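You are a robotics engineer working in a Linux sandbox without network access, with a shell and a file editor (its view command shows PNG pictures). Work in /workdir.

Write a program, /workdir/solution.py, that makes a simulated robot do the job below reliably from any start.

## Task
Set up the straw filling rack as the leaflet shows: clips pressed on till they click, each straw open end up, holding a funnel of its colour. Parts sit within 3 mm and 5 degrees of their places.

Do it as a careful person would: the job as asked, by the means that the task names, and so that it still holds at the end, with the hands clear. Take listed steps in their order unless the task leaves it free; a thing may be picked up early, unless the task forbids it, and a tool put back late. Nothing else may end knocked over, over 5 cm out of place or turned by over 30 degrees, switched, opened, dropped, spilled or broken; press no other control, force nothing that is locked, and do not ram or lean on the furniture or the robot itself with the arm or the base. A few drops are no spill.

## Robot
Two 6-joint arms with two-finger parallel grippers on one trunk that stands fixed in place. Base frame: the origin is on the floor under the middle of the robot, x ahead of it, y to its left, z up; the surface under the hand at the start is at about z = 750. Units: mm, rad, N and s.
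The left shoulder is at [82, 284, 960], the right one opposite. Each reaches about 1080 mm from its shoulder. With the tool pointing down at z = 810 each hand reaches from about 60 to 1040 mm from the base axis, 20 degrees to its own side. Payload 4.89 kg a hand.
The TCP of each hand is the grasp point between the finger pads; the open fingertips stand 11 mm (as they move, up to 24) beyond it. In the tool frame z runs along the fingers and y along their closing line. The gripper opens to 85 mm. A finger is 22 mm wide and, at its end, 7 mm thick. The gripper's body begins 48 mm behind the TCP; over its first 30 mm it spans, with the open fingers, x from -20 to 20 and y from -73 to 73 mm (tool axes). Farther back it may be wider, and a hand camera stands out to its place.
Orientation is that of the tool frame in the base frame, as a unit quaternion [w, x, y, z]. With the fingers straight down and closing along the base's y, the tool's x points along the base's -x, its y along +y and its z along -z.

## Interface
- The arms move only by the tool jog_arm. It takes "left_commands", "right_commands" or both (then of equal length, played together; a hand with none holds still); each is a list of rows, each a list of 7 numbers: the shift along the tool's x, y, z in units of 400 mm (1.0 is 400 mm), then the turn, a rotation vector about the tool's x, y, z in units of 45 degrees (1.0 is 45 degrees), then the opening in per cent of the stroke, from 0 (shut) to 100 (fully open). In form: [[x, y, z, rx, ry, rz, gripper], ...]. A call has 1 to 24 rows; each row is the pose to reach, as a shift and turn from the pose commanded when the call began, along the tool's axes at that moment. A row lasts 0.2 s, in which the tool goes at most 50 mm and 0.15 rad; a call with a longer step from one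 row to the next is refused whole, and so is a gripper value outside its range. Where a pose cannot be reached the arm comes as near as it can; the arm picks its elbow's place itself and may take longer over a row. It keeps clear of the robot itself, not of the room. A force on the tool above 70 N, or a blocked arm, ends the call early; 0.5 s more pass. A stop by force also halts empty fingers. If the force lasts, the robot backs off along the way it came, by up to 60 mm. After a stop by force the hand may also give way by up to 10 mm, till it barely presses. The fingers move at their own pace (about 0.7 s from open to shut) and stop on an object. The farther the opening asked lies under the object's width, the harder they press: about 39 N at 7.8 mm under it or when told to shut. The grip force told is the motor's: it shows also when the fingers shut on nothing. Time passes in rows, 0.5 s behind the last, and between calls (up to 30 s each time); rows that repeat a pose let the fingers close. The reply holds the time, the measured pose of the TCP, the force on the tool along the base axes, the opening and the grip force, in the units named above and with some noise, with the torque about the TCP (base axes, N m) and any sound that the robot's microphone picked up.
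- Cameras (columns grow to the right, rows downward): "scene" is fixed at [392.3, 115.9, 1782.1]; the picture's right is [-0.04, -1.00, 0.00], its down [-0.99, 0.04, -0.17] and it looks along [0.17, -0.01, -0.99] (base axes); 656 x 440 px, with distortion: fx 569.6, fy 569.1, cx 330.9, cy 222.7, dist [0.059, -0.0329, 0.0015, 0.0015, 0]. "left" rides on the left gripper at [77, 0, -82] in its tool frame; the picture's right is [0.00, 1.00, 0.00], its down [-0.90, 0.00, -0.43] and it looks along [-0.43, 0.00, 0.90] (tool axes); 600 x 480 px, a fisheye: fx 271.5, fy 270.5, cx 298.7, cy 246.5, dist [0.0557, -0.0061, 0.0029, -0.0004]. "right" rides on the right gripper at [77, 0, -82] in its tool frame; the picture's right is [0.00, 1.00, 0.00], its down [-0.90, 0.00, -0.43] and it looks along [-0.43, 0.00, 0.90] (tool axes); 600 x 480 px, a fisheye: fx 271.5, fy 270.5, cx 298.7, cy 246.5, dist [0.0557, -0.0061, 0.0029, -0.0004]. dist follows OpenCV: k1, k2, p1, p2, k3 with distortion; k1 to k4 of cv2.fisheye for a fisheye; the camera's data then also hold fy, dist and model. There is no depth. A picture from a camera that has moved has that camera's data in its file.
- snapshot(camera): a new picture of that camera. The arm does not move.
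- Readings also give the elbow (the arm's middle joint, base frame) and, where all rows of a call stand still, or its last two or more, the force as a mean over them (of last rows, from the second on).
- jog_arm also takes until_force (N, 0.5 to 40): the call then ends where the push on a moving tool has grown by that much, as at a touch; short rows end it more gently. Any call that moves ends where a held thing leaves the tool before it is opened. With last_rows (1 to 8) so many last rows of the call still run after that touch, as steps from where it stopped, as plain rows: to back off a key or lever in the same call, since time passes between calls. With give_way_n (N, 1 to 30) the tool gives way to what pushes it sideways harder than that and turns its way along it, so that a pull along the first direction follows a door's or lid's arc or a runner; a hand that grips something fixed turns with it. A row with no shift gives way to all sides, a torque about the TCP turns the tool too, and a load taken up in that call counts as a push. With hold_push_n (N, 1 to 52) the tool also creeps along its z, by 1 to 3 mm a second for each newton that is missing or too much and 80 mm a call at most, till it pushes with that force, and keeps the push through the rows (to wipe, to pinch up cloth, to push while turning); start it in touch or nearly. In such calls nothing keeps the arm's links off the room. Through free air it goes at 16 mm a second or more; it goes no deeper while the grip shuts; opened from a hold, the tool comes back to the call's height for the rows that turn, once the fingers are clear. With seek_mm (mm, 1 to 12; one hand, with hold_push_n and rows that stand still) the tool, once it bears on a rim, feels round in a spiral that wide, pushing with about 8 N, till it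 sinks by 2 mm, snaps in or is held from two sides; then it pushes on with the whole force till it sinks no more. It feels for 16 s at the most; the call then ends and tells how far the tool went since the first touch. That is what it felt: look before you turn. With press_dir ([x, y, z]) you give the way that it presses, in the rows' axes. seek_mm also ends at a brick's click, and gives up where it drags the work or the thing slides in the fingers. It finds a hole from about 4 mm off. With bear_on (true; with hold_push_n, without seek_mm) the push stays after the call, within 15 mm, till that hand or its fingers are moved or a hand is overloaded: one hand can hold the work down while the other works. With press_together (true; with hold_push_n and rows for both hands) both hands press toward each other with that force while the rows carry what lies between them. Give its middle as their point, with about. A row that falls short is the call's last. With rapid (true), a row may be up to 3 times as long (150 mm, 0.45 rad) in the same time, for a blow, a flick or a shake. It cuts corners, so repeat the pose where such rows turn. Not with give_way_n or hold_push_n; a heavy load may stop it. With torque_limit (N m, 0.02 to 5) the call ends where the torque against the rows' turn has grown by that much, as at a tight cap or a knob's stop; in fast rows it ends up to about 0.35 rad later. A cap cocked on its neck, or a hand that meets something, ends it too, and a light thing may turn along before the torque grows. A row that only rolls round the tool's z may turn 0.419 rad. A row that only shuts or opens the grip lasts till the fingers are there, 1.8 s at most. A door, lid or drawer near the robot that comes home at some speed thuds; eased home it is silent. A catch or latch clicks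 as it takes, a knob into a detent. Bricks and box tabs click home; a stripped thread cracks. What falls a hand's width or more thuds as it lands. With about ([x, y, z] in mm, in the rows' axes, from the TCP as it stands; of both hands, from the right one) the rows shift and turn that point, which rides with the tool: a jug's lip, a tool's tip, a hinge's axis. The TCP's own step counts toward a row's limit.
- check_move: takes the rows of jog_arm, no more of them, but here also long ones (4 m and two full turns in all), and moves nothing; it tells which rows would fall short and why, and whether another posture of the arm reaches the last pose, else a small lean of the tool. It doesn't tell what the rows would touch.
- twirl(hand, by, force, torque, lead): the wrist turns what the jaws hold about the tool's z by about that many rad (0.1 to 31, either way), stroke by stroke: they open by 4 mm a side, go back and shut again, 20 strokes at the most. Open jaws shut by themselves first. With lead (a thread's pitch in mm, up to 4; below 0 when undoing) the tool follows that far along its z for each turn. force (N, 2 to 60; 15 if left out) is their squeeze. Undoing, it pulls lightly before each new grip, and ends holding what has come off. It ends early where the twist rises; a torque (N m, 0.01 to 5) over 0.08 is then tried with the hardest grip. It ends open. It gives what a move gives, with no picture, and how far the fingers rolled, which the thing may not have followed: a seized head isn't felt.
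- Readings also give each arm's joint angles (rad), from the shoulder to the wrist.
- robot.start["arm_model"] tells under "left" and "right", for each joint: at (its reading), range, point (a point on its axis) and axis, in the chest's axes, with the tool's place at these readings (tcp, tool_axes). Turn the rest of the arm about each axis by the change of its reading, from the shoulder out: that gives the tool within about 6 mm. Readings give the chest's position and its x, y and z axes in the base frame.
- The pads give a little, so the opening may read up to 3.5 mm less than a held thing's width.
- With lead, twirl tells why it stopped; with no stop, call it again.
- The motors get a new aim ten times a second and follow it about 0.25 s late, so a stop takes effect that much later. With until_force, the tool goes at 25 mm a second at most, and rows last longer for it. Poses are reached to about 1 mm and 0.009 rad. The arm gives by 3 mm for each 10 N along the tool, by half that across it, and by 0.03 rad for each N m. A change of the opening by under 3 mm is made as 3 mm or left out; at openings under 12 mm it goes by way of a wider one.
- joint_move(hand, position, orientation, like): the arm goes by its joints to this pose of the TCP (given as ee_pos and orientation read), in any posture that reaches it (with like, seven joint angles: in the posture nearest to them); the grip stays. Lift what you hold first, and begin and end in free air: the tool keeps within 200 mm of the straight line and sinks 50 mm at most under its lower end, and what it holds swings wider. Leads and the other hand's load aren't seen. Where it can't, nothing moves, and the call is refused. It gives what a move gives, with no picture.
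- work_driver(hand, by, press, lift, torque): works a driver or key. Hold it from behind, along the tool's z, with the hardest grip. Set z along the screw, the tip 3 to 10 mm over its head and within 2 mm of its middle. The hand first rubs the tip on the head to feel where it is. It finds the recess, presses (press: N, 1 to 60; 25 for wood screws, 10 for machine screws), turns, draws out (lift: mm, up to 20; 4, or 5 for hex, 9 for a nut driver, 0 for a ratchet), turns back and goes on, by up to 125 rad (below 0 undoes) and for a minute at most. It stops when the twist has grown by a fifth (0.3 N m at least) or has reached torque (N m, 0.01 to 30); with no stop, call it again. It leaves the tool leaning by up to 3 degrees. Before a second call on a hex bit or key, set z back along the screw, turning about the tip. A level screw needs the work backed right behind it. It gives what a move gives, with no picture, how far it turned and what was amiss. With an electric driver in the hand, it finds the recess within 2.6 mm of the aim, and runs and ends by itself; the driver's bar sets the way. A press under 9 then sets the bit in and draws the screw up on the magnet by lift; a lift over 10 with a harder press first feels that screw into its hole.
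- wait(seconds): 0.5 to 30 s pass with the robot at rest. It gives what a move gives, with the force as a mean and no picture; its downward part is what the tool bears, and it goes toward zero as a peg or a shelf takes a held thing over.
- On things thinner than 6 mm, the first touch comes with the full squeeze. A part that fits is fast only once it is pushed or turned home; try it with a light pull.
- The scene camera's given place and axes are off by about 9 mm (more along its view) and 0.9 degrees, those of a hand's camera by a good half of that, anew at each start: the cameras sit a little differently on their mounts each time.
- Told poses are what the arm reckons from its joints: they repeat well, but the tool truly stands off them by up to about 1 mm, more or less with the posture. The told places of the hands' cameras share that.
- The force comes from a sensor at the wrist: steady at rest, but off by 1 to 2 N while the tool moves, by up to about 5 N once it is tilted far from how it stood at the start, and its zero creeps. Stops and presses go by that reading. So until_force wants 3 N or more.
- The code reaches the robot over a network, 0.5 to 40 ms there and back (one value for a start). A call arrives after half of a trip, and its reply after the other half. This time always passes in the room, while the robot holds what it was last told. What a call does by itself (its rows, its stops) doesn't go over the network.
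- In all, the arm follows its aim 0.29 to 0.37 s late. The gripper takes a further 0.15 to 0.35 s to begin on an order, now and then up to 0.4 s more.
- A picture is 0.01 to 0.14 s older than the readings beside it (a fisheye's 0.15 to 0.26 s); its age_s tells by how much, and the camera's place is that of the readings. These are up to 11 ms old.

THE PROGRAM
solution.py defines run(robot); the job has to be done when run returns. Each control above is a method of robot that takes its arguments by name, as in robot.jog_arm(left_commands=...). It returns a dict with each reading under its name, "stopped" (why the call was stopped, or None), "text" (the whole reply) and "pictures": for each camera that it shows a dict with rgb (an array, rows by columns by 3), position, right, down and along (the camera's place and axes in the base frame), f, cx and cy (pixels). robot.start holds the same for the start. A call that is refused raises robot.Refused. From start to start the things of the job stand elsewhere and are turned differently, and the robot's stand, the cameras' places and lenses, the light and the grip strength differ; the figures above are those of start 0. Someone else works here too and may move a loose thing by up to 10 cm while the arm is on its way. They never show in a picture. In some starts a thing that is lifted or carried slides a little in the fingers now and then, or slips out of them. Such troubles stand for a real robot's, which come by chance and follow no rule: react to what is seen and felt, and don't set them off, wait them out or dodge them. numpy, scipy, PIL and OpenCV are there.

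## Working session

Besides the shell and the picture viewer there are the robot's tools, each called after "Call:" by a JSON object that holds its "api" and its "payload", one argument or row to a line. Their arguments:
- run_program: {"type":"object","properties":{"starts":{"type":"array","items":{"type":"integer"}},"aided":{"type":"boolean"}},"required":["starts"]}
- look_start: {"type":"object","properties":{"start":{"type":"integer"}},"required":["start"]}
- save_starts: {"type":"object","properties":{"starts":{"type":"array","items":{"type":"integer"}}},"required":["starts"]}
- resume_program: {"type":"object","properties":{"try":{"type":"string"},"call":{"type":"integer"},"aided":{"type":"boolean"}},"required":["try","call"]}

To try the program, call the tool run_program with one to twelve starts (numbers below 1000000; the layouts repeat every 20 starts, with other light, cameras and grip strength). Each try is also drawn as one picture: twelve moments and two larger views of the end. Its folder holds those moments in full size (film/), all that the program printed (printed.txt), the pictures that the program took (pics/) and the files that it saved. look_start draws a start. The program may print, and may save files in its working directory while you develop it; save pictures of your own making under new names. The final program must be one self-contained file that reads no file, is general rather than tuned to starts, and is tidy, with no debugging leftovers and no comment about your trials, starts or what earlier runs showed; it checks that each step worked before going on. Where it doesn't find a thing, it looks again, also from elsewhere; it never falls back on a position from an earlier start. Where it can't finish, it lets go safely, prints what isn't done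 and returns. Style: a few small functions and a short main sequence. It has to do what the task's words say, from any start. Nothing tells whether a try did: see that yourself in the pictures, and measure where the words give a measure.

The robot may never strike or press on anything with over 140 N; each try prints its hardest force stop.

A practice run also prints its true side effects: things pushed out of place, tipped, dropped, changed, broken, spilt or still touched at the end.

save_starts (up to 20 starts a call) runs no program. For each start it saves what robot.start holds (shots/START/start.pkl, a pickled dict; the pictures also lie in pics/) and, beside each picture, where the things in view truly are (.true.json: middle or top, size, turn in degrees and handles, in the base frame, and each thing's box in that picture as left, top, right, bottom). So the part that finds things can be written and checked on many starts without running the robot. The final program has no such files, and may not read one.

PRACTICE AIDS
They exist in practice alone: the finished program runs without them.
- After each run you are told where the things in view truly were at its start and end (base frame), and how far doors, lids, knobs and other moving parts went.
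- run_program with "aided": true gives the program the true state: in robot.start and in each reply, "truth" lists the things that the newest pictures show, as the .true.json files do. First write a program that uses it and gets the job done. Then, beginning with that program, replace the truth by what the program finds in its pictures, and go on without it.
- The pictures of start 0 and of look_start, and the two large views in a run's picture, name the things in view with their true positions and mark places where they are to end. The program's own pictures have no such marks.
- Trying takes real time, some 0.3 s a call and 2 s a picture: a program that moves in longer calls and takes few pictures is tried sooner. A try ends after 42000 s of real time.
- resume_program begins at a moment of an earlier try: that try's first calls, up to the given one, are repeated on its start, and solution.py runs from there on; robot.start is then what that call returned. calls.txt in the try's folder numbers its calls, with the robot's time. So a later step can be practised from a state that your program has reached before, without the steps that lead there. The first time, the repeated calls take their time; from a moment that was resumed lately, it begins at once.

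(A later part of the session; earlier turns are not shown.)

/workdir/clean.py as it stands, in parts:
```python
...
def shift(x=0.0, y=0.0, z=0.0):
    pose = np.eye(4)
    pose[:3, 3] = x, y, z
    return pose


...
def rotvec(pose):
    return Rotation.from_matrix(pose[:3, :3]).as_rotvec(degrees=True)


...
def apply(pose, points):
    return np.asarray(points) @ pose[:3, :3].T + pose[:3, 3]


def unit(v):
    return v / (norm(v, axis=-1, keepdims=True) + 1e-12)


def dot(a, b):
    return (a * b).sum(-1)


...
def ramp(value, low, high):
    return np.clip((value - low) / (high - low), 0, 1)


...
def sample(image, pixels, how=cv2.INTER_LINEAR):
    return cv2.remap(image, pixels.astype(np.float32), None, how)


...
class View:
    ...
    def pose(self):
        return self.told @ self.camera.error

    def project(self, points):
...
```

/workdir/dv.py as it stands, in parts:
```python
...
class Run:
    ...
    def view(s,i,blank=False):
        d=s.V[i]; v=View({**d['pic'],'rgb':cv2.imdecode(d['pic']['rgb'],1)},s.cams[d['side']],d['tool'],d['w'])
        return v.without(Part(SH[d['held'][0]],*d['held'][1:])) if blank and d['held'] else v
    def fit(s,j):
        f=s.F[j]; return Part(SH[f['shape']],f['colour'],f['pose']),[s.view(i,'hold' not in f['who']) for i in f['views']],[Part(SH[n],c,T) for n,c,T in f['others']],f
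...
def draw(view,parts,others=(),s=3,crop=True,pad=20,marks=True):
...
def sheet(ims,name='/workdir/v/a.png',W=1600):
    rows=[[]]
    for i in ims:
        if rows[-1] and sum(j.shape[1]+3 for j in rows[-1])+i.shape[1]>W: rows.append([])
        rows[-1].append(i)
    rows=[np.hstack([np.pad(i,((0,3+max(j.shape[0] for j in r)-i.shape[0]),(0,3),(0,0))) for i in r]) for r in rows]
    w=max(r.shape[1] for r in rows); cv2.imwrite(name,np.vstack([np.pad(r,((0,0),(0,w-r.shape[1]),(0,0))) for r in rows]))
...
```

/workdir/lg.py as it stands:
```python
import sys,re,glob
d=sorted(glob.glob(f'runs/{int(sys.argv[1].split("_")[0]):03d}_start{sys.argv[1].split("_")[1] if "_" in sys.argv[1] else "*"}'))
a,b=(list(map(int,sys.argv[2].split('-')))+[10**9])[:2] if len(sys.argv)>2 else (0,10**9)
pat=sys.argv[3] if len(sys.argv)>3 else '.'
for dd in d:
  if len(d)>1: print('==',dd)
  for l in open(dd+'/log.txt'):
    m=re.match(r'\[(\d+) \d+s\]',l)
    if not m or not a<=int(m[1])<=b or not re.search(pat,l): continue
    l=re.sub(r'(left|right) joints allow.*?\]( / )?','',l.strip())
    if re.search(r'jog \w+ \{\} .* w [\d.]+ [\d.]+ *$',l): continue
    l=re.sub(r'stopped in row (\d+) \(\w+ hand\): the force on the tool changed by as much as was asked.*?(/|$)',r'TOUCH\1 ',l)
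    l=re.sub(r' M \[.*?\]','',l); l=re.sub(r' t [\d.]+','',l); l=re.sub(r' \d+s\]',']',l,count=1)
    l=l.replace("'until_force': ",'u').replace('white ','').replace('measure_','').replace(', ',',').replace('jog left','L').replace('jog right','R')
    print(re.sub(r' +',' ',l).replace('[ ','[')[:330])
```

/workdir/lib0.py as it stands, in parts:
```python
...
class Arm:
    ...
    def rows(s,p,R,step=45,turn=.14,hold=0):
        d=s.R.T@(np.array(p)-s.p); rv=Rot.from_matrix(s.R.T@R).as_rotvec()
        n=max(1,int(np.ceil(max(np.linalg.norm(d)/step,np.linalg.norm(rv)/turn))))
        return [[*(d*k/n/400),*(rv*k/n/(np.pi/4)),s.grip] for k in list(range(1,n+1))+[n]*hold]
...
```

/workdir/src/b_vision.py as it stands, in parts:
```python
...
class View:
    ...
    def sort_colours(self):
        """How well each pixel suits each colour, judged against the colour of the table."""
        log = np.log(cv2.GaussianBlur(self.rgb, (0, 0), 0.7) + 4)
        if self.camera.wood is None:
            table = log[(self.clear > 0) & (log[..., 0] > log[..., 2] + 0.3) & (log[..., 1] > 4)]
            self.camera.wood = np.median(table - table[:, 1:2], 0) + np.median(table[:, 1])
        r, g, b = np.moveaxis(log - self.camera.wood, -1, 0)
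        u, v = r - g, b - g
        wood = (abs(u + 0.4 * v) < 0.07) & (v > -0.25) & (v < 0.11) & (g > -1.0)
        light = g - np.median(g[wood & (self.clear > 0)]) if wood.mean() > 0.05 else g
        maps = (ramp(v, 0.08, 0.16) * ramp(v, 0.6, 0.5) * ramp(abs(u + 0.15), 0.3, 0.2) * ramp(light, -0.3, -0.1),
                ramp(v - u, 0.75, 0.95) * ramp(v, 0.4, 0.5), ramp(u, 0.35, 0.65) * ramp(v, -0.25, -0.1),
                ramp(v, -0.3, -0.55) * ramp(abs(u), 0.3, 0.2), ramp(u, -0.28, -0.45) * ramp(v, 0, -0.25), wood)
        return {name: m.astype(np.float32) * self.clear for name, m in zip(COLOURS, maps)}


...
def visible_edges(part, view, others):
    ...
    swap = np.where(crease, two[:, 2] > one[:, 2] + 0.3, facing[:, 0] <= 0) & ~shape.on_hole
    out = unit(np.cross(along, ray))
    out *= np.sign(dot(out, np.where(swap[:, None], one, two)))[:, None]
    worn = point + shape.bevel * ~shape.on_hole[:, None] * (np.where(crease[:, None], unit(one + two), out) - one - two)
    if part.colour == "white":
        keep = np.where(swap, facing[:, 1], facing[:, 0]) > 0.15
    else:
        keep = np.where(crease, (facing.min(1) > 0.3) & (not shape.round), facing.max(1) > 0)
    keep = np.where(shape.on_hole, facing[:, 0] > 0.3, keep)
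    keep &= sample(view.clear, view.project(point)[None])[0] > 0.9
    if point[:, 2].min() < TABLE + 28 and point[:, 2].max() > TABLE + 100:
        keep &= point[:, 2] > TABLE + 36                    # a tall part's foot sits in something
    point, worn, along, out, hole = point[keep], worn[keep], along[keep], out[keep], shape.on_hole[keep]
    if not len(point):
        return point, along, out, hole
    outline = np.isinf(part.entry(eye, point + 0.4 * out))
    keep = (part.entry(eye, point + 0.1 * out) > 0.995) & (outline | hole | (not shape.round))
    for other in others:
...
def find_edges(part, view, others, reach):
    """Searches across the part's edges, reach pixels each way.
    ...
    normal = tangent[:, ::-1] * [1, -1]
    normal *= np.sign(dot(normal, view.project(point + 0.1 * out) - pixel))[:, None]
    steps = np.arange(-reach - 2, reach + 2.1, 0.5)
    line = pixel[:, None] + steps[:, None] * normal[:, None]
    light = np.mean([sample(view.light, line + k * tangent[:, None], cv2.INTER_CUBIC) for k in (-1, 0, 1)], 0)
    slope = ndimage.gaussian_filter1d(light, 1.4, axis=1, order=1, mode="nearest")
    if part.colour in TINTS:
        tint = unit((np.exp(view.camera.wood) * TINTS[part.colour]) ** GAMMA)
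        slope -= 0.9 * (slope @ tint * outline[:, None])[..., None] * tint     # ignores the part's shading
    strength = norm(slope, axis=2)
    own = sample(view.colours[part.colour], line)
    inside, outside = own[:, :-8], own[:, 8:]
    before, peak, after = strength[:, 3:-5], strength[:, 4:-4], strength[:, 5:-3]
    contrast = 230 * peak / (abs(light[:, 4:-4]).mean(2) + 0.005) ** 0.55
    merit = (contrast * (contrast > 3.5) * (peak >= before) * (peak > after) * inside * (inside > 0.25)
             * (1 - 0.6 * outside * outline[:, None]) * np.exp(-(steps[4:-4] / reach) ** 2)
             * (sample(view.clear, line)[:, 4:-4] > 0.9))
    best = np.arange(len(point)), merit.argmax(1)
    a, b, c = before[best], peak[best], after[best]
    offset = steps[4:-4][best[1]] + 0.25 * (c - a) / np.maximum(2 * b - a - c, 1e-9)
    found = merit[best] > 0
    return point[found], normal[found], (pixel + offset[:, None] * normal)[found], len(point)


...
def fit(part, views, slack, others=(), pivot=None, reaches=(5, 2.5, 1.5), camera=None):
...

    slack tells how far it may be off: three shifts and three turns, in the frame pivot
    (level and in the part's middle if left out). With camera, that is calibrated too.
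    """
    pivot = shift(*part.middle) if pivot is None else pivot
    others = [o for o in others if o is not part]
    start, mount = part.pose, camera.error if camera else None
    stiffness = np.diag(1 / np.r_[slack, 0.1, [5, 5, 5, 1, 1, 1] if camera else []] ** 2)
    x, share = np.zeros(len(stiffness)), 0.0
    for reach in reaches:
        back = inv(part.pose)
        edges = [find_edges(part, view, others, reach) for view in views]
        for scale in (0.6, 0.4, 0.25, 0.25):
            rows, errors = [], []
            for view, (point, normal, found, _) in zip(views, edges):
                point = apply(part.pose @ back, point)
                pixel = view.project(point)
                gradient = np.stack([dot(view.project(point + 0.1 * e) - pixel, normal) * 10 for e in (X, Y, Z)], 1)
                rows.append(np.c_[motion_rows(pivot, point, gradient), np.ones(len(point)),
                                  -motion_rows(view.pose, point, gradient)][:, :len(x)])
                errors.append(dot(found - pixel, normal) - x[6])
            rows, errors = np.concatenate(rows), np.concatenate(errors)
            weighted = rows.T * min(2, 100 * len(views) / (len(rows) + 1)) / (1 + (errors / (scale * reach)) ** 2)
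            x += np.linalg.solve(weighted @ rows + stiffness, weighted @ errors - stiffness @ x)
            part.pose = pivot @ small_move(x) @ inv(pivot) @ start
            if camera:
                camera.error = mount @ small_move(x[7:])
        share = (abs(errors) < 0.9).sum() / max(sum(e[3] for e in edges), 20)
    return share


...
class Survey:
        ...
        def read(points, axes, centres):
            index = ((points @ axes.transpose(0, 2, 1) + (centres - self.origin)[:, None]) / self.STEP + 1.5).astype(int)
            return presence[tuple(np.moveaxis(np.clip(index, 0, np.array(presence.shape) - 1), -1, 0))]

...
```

```bash
cd /workdir && python3 lg.py 15_0 200 'SLIDE|PLACED|snap' | cut -c1-100;python3 lg.py 15_0 275 'fit' | cut -c1-170;  python3 lg.py 15_1 200 'SLIDE|PLACED|snap' | cut -c1-100; python3 lg.py 15_1 490 | cut -c1-170
```

```text
[204] PLACED guide plate 0 [1.14 0.28] [0.98 0.04 -0.58]
[225] SLIDE left 12.04
[231] SLIDE left 3.08
[233] L {'hold_push_n': 25} [545.6,257.8,904.6] F [-2.3,-0.1,24.8] w 18.0 33.7 heard: snap
[241] PLACED blue clip -132.0 [1.06 0.54] [0.69 0.15 0.8 ]
[264] SLIDE left 1.91
[266] R {'hold_push_n': 25} [558.9,-4.2,904.1] F [-1.3,0.3,24.7] w 18.0 32.8 heard: snap
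[274] PLACED blue clip 132.0 [0.49 0.78] [-0.36 -0.03 0.11]
[279] fit#60 pick [85,86] 0.64 red straw [538.37 357.51 832.08] yaw 51.11 tilt 0.06 d [0.29 -0.09 -0.34 0.04 -0.27 -1.84]
[282] fit#61 pick [85,86,87] 0.63 red straw [538.41 357.52 832.02] yaw 48.90 tilt 0.07 d [0.04 0.01 -0.06 0.01 -0.01 -2.21]
[282] fit#62 pick [87] 0.51 red straw [538.39 357.51 832.02] yaw 48.90 tilt 0.07 d [-0.02 -0.02 -0. 0. -0. -0. ]
[287] fit#63 hold [88] 0.72 red straw [539.06 358.35 871.95] yaw 48.67 tilt 0.65 d [-0.47 0.3 -0.02 -0.07 -0.59 -0. ]
[292] fit#64 track_base [89,90] 0.89 base [548.85 127.2 761.79] yaw -88.36 tilt 0.00 d [-0.82 0.13 -0.07 -0. -0. -0.03]
[292] fit#65 seat [89,90] 0.34 blue well bar [548.05 127.08 781.48] yaw -88.48 tilt 1.07 d [-0.3 -0.01 -0.01 0.01 0.04 -0.14]
[215] SLIDE left 2.05
[217] L {'hold_push_n': 25} [558.3,229.1,904.7] F [-2.3,-0.6,23.5] w 17.9 27.9 heard: snap
[225] PLACED blue clip -132.0 [0.63 0.92] [0.26 -0.07 0.49]
[252] SLIDE left 10.95
[259] SLIDE left 2.46
[262] R {'hold_push_n': 35} [630.5,-24.5,903.4] F [-3.2,-1.2,34.4] w 17.9 29.0 heard: snap
[271] PLACED blue clip 132.0 [0.73 1.04] [0.04 -0.37 0.68]
[300] SLIDE left -0.0
[306] PLACED red straw -95.0 [1.18 0.23] [0.32 -1.01 0.66]
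[333] SLIDE left 1.28
[339] PLACED red straw -57.0 [0.62 0.93] [0.23 1.06 0.52]
[368] SLIDE left -0.12
[374] PLACED yellow straw -19.0 [1.19 0.55] [-1.05 -0.4 -0.07]
[403] SLIDE left 92.97
[410] SLIDE left 93.11
[422] SLIDE left 93.12
[436] SLIDE left -0.98
[442] PLACED yellow straw 19.0 [0.94 0.6 ] [-1.17 1.06 -0.03]
[476] SLIDE left 0.33
[482] PLACED green straw 57.0 [1.02 0.08] [-0.9 -0.29 0.4 ]
[509] SLIDE left 91.79
[517] SLIDE left 91.9
[527] SLIDE left -2.4
[533] PLACED green straw 95.0 [1.43 0.09] [-0.79 -1.14 0.52]
[491] L {u4.0} [553.5,361.5,905.0] F [-0.4,-0.4,-0.2] w 23.7 0.0
[494] fit#126 hold [136] 0.74 green straw [556.75 361.06 870.28] yaw -5.74 tilt 0.67 d [-2.87 0.03 3.14 -0.05 -0.66 0.02]
[498] fit#127 track_base [137,138] 0.96 base [596.06 103.67 761.62] yaw -73.09 tilt 0.00 d [0.01 0.16 0.25 -0. -0. -0.01]
[498] fit#128 seat [137,138] 0.39 blue well bar [594.42 102.83 782.51] yaw -73.22 tilt 1.41 d [-0.78 -0.55 0.04 -0.22 0.08 -0.25]
[498] fit#129 seat [137,138] 0.95 guide plate [595.32 103.3 866.71] yaw -73.14 tilt 0.39 d [-0.16 -0.62 -0.01 -0.15 0.15 0.04]
[500] fit#130 hold [139] 0.86 green straw [623.93 13.16 958.7 ] yaw -73.01 tilt 1.04 d [0. -0.01 -0.01 0.02 0.05 -0. ]
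[509] L {u4.0} [624.6,15.7,1018.4] F [-0.4,0.4,0.7] w 11.5 17.7 TOUCH9 
[509] SLIDE left 91.79
[511] fit#131 hold [140] 0.83 green straw [623.62 13.08 953.9 ] yaw -73.08 tilt 1.15 d [0.08 -0.06 -0.01 0.03 0.1 0. ]
[517] L {u4.0} [624.4,16.2,1018.5] F [-0.6,-0.1,1.1] w 11.5 17.3 TOUCH10 
[517] SLIDE left 91.9
[519] fit#132 hold [141] 0.84 green straw [624.61 13.67 953.72] yaw -73.18 tilt 0.97 d [-0.02 -0.27 -0.02 0.09 0.06 0.01]
[525] L {u4.0} [623.5,15.1,974.9] F [0.0,-0.6,-0.2] w 11.5 17.1
[526] L {u4.0} [623.3,14.6,929.2] F [-0.4,-0.4,1.4] w 11.5 16.8
[527] L {u4.0} [623.4,14.9,924.2] F [-0.2,0.1,3.4] w 11.5 17.9
[527] SLIDE left -2.4
[533] fit#133 track_base [142,143] 0.97 base [596.21 103.55 761.38] yaw -73.08 tilt 0.00 d [0.15 -0.13 -0.24 -0. 0. 0.01]
[533] fit#134 seat [142,143] 0.59 blue well bar [594.68 103.52 783.06] yaw -73.47 tilt 2.26 d [0.11 0.81 0.79 -1.72 -1.06 -0.27]
[533] fit#135 seat [142,143] 0.73 guide plate [595.68 102.65 866.78] yaw -73.26 tilt 0.61 d [0.2 -0.52 0.31 0.86 -0.46 -0.14]
[533] fit#136 mount [142,143] 0.59 green straw [622.57 12.97 851.9 ] yaw -73.46 tilt 0.09 d [-0.08 0.94 2.92 0.48 -0.97 -0.55]
[533] PLACED green straw 95.0 [1.43 0.09] [-0.79 -1.14 0.52]
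[533] PLAN left red funnel [441.07 -92.16 772.25] yaw 109.25 tilt 1.18 cost 0.13 w 32 grip [0. 0. 54.52] lean 0
[537] fit#137 pick [144,145] 0.75 red funnel [441.57 -92.06 772.51] yaw -41.69 tilt 0.01 d [0.5 0.1 0.25 0.84 -0.82 -0.94]
[540] fit#138 pick [144,145,146] 0.77 red funnel [441.45 -92.07 772.48] yaw -47.56 tilt 0.03 d [-0.11 -0.01 -0.03 -0.02 -0.02 -5.86]
[540] fit#139 pick [146] 0.78 red funnel [441.39 -92.09 772.48] yaw -47.56 tilt 0.03 d [-0.06 -0.02 -0. -0. -0. -0. ]
[542] L {u4.0} [441.1,-92.1,804.9] F [0.1,-0.4,-0.1] w 43.9 0.0
[545] fit#140 hold [147] 0.81 red funnel [441.68 -92.84 812.65] yaw -47.28 tilt 0.34 d [-0.5 0.05 -0.07 -0. -0.32 -0. ]
[549] fit#141 track_base [148,149] 0.99 base [595.91 103.75 761.71] yaw -73.08 tilt 0.00 d [-0.3 0.21 0.32 -0. 0. -0.01]
[549] fit#142 seat [148,149] 0.34 red straw [567.57 195.68 852.15] yaw -73.54 tilt 0.56 d [0.23 1.33 -0.22 0.73 -0.21 0.03]
[549] MISHAP the straw is not where it was put
[549] Traceback (most recent call last):
[549] END
```

```bash
cd /workdir && python3 dv.py 15_1 3 124 130 130r 142 142r 138 140 140r
```

```text
(no output)
```

View /workdir/v/a.png

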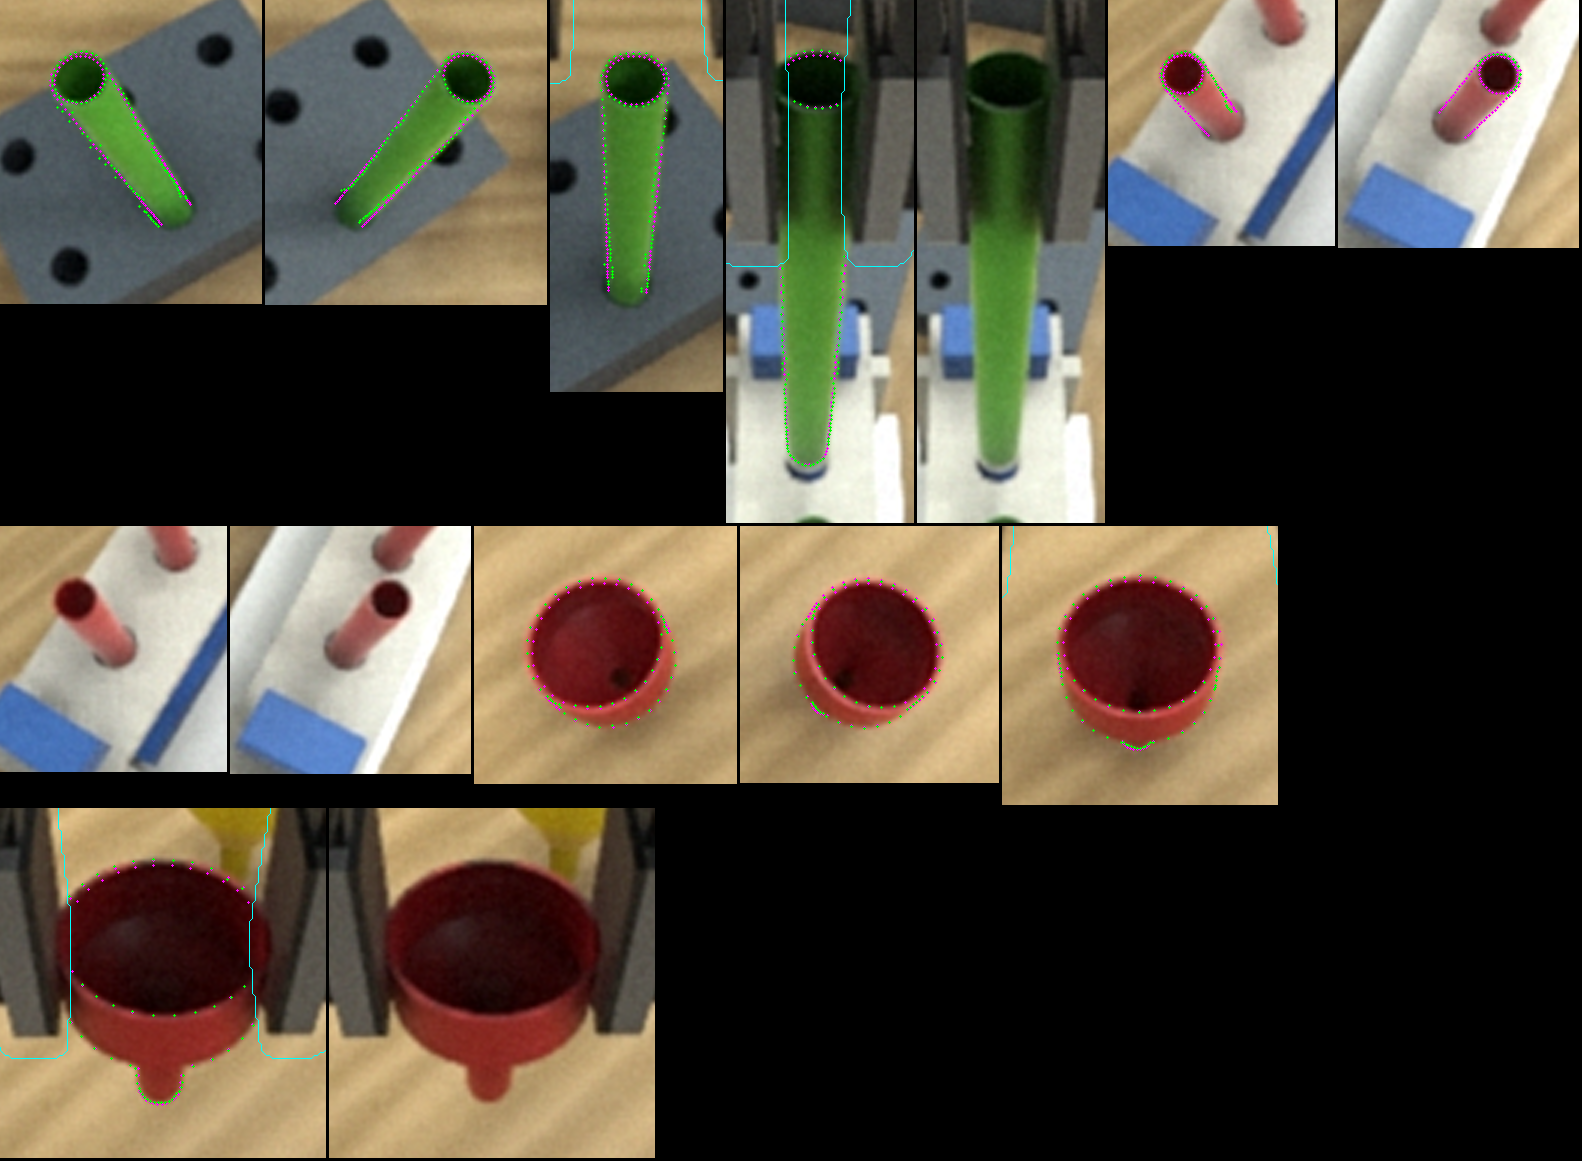

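```bash
cd /workdir && cat > t13.py <<'E'
from dv import *
R=Run('15_1'); ims=[]
def plot(p,v,z):
    c=apply(p.pose,(0,0,z)); s=unit(np.cross(p.pose[:3,2],v.pose[:3,3]-c)); t=np.linspace(-10,10,300)
    prof=np.mean([sample(v.rgb,v.project(c+dz*p.pose[:3,2]+t[:,None]*s)[None],cv2.INTER_CUBIC)[0] for dz in (-3,0,3)],0)
    im=np.full((200,300,3),255,np.uint8)
    for x in (60,150,240): im[:,x]=180
    for k,col in enumerate(((0,0,255),(0,160,0),(255,0,0))): cv2.polylines(im,[np.c_[np.arange(300),199-prof[:,k]*.78].astype(np.int32)],False,col)
    cv2.putText(im,f"z{z} {275/norm(v.pose[:3,3]-c):.1f}px/mm",(2,12),0,.4,(0,0,0)); ims.append(im)
p,vs,o,f=R.fit(124)
for v in vs:
    for z in (50,100,135): plot(p,v,z)
p,vs,o,f=R.fit(130)
for z in (10,60,110): plot(p,vs[0],z)
p,vs,o,f=R.fit(142)
for v in vs: plot(p,v,125)
js=[j for j,f in enumerate(R.F) if f['colour']=='yellow' and 'hold' in f['who']]
for j in js[2:4]:
  p,vs,o,f=R.fit(j)
  for z in (10,60,110): plot(p,vs[0],z)
sheet(ims,W=1530)
E
python3 t13.py
```

```text
(no output)
```

View /workdir/v/a.png

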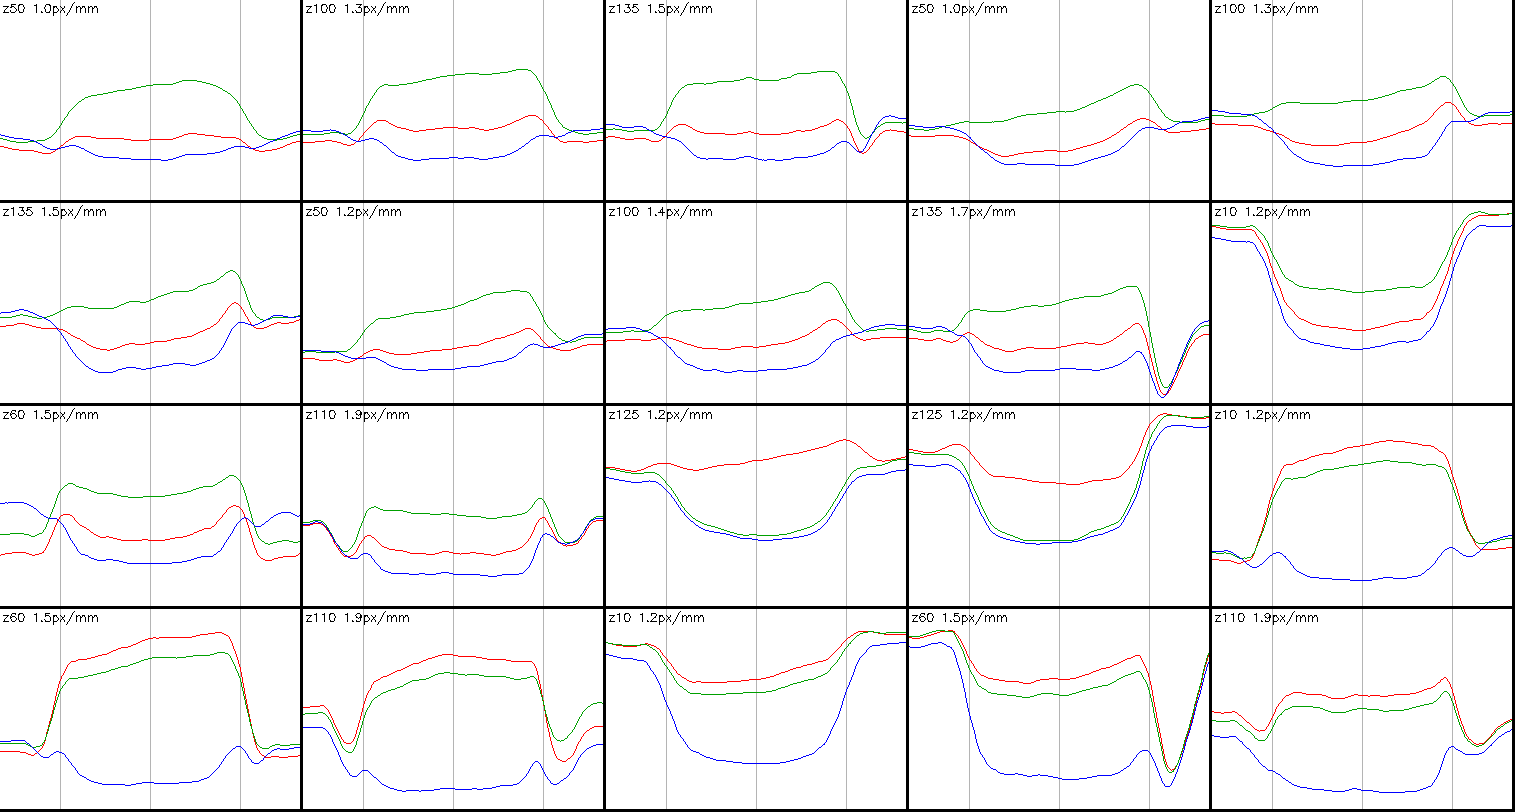

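```bash
cd /workdir && cat > t14.py <<'E'
from dims import *
from collections import defaultdict
G=defaultdict(list); S=defaultdict(list)
for name in sys.argv[1:]:
  R=Run(name)
  for j,f in enumerate(R.F):
    if f['shape'] in('straw','funnel') and not (f['who']=='pick' and len(f['views'])<3):
        p,vs,o,f=R.fit(j)
        if 'hold' in f['who']: p.pose=f['before']
        r=fit(p,vs,(.5,.5,.3,.3,.3,.01),o); S[p.shape.name,f['who']].append(r)
        for v in vs:
            pt,n,fo,N=find_edges(p,v,o,2.5)[:4]
            if not len(pt): continue
            e=dot(fo-v.project(pt),n)*norm(pt-v.pose[:3,3],axis=1)/275; q=apply(inv(p.pose),pt)
            for a,b in zip(q,e): G[p.shape.name,(('mouth' if np.hypot(*a[:2])<p.shape.corners[:,0].max()-.3 else 'rim') if a[2]>p.shape.height-.1 else 'foot' if a[2]<.1 else 'side')].append(b)
for k,v in sorted(G.items()): print(k,len(v),np.percentile(v,[10,25,50,75,90]))
for k,v in S.items(): print(k,len(v),np.percentile(v,[0,50,100]))
E
python3 t14.py 15_1; python3 - <<'E'
s=open('/workdir/src/b_vision.py').read()
s=s.replace('''    keep = np.where(shape.on_hole, facing[:, 0] > 0.3, keep)
''','''    keep = np.where(shape.on_hole, (facing[:, 0] > 0.3) & ~(crease & shape.round), keep)
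''')
s=s.replace('''        slope -= 0.9 * (slope @ tint * outline[:, None])[..., None] * tint     # ignores the part's shading
''','''        glossy = part.shape.round & (abs(along @ part.pose[:3, 2]) > 0.5)
        ignored = np.where(glossy[:, None], unit(np.ones(3)), tint)[:, None]          # glare or shading
        slope -= 0.9 * (dot(slope, ignored) * outline[:, None])[..., None] * ignored
''')
s=s.replace('''    own = sample(view.colours[part.colour], line)
    inside, outside = own[:, :-8], own[:, 8:]
''','''    own = sample(view.colours[part.colour], line)
    inside, outside = np.maximum(own[:, :-8], own[:, 8:] * ~outline[:, None]), own[:, 8:] * outline[:, None]
''').replace("(1 - 0.6 * outside * outline[:, None])","(1 - 0.6 * outside)")
s=s.replace("ramp(u, 0.35, 0.65)","ramp(u, 0.15, 0.45)")
s=s.replace('''            rows, errors = np.concatenate(rows), np.concatenate(errors)
''','''            rows, errors = np.concatenate(rows), np.concatenate(errors)
            rows[:, 3:6] -= np.outer(rows[:, 3:6] @ idle, idle)
''').replace('''    x, share = np.zeros(len(stiffness)), 0.0
''','''    idle = part.shape.round * start[:3, 2] @ pivot[:3, :3]
    x, share = np.zeros(len(stiffness)), 0.0
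''')
open('/workdir/src/b_vision.py','w').write(s)
E
echo; python3 t14.py 15_1
```

```text
('funnel', 'foot') 34 [-0.39 -0.28 -0.22 -0.17 -0.04]
('funnel', 'mouth') 44 [-0.11 -0.03  0.03  0.21  0.3 ]
('funnel', 'rim') 63 [-0.39 -0.2  -0.05  0.04  0.19]
('funnel', 'side') 144 [-0.31 -0.18  0.02  0.12  0.22]
('straw', 'foot') 127 [-2.3  -1.82 -1.07 -0.12  0.12]
('straw', 'mouth') 451 [-0.33 -0.2  -0.1  -0.01  0.07]
('straw', 'rim') 634 [-0.32 -0.17 -0.03  0.09  0.21]
('straw', 'side') 2754 [-1.07 -0.63 -0.21  0.07  0.27]
('straw', 'pick') 6 [0.59 0.63 0.75]
('straw', 'measure_hold') 17 [0.5  0.57 0.84]
('straw', 'mount') 6 [0.43 0.47 0.63]
('funnel', 'pick') 1 [0.77 0.77 0.77]
('funnel', 'measure_hold') 1 [0.8 0.8 0.8]
('straw', 'measure_seat') 1 [0.35 0.35 0.35]

('funnel', 'foot') 34 [-0.39 -0.28 -0.21 -0.17 -0.05]
('funnel', 'mouth') 54 [-0.21 -0.08  0.02  0.12  0.27]
('funnel', 'rim') 64 [-0.39 -0.21 -0.04  0.06  0.19]
('funnel', 'side') 144 [-1.22 -0.17  0.03  0.16  0.25]
('straw', 'foot') 131 [-2.17 -1.75 -0.29  0.02  0.16]
('straw', 'mouth') 615 [-0.49 -0.24 -0.09  0.01  0.07]
('straw', 'rim') 639 [-0.31 -0.13  0.01  0.14  0.24]
('straw', 'side') 2660 [-0.33 -0.16  0.01  0.21  0.43]
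('straw', 'pick') 6 [0.93 0.98 0.99]
('straw', 'measure_hold') 17 [0.29 0.85 0.93]
('straw', 'mount') 6 [0.54 0.72 0.81]
('funnel', 'pick') 1 [0.97 0.97 0.97]
('funnel', 'measure_hold') 1 [1. 1. 1.]
('straw', 'measure_seat') 1 [0.75 0.75 0.75]
```

```bash
cd /workdir && cat > t15.py <<'E'
from dims import *
def six(T): return np.r_[T[:3,3], rotvec(T)]
R=Run(sys.argv[1]); ims=[]
for j,f in enumerate(R.F):
    if f['who']=='pick': new=0
    if 'hold' in f['who'] and f['shape'] in sys.argv[2]:
        p,vs,o,f=R.fit(j); v=vs[0]
        if new==0: hold=inv(v.tool)@f['before']
        new+=1
        if new>2: continue
        out=[]
        for sl in ((0.4, 0.3, 0.15, 0.15, 0.3, 0.2),(4,.3,4,.5,6,.5)):
            p.pose=v.tool@hold; piv=v.tool@shift(z=15); r=fit(p,vs,sl,pivot=piv,reaches=(9,5,2.5,1.5))
            h=inv(v.tool)@p.pose
            out.append(f"{r:.2f} foot {(h-hold)[:3,3]} rot {rotvec(h@inv(hold))}")
        print(j,p.colour[0],*out); ims.append(draw(v,[p],s=3,pad=8))
sheet(ims)
E
python3 t15.py 15_1 straw
```

```text
63 r 0.81 foot [-0.98  0.   -0.11] rot [ 0.01 -0.07  0.  ] 0.98 foot [-2.96 -0.06 -2.16] rot [ 0.06 -1.48  0.  ]
67 r 0.75 foot [-0.85 -0.17 -0.1 ] rot [ 0.02 -0.06  0.  ] 0.92 foot [-0.52  0.05 -6.41] rot [ 0.02 -2.14  0.  ]
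75 r 0.84 foot [-0.9   0.17 -0.05] rot [-0.06 -0.23  0.  ] 0.98 foot [-2.85  0.16 -2.18] rot [-0.06 -1.8   0.  ]
79 r 0.78 foot [-0.31  0.32 -0.01] rot [-0.05 -0.14  0.  ] 0.86 foot [-2.2   0.42 -2.24] rot [-0.1  -1.76  0.  ]
87 y 0.85 foot [-1.33 -0.05 -0.06] rot [-0.01 -0.34  0.  ] 0.98 foot [-2.58 -0.06 -1.85] rot [-0.01 -1.48  0.  ]
91 y 0.33 foot [-0.18 -0.1  -0.04] rot [ 0.03 -0.01 -0.  ] 0.34 foot [ 2.17  0.23 -2.36] rot [-0.04  0.    0.  ]
99 y 0.82 foot [-1.06  0.08 -0.05] rot [ 0.02 -0.23  0.  ] 0.99 foot [-3.49 -0.02 -1.55] rot [ 0.09 -1.57  0.  ]
103 y 0.32 foot [-0.03  0.02 -0.04] rot [0.01 0.06 0.  ] 0.35 foot [ 2.17  0.71 -3.17] rot [-0.28 -0.25 -0.  ]
114 g 0.85 foot [-0.9  -0.5  -0.02] rot [ 0.16 -0.33  0.  ] 0.97 foot [-1.9  -0.73 -1.9 ] rot [ 0.34 -1.48  0.  ]
118 g 0.66 foot [-0.9  -0.6  -0.04] rot [ 0.17 -0.27  0.  ] 0.77 foot [-2.01 -0.8  -2.3 ] rot [ 0.33 -1.53  0.  ]
126 g 0.87 foot [-0.14 -0.09  0.06] rot [ 0.03 -0.22  0.  ] 0.97 foot [-3.05 -0.23 -0.43] rot [ 0.09 -1.57  0.  ]
130 g 0.79 foot [0.13 0.2  0.05] rot [-0.03 -0.1  -0.  ] 0.94 foot [-2.83  0.18 -0.91] rot [-0.05 -1.61 -0.  ]
```

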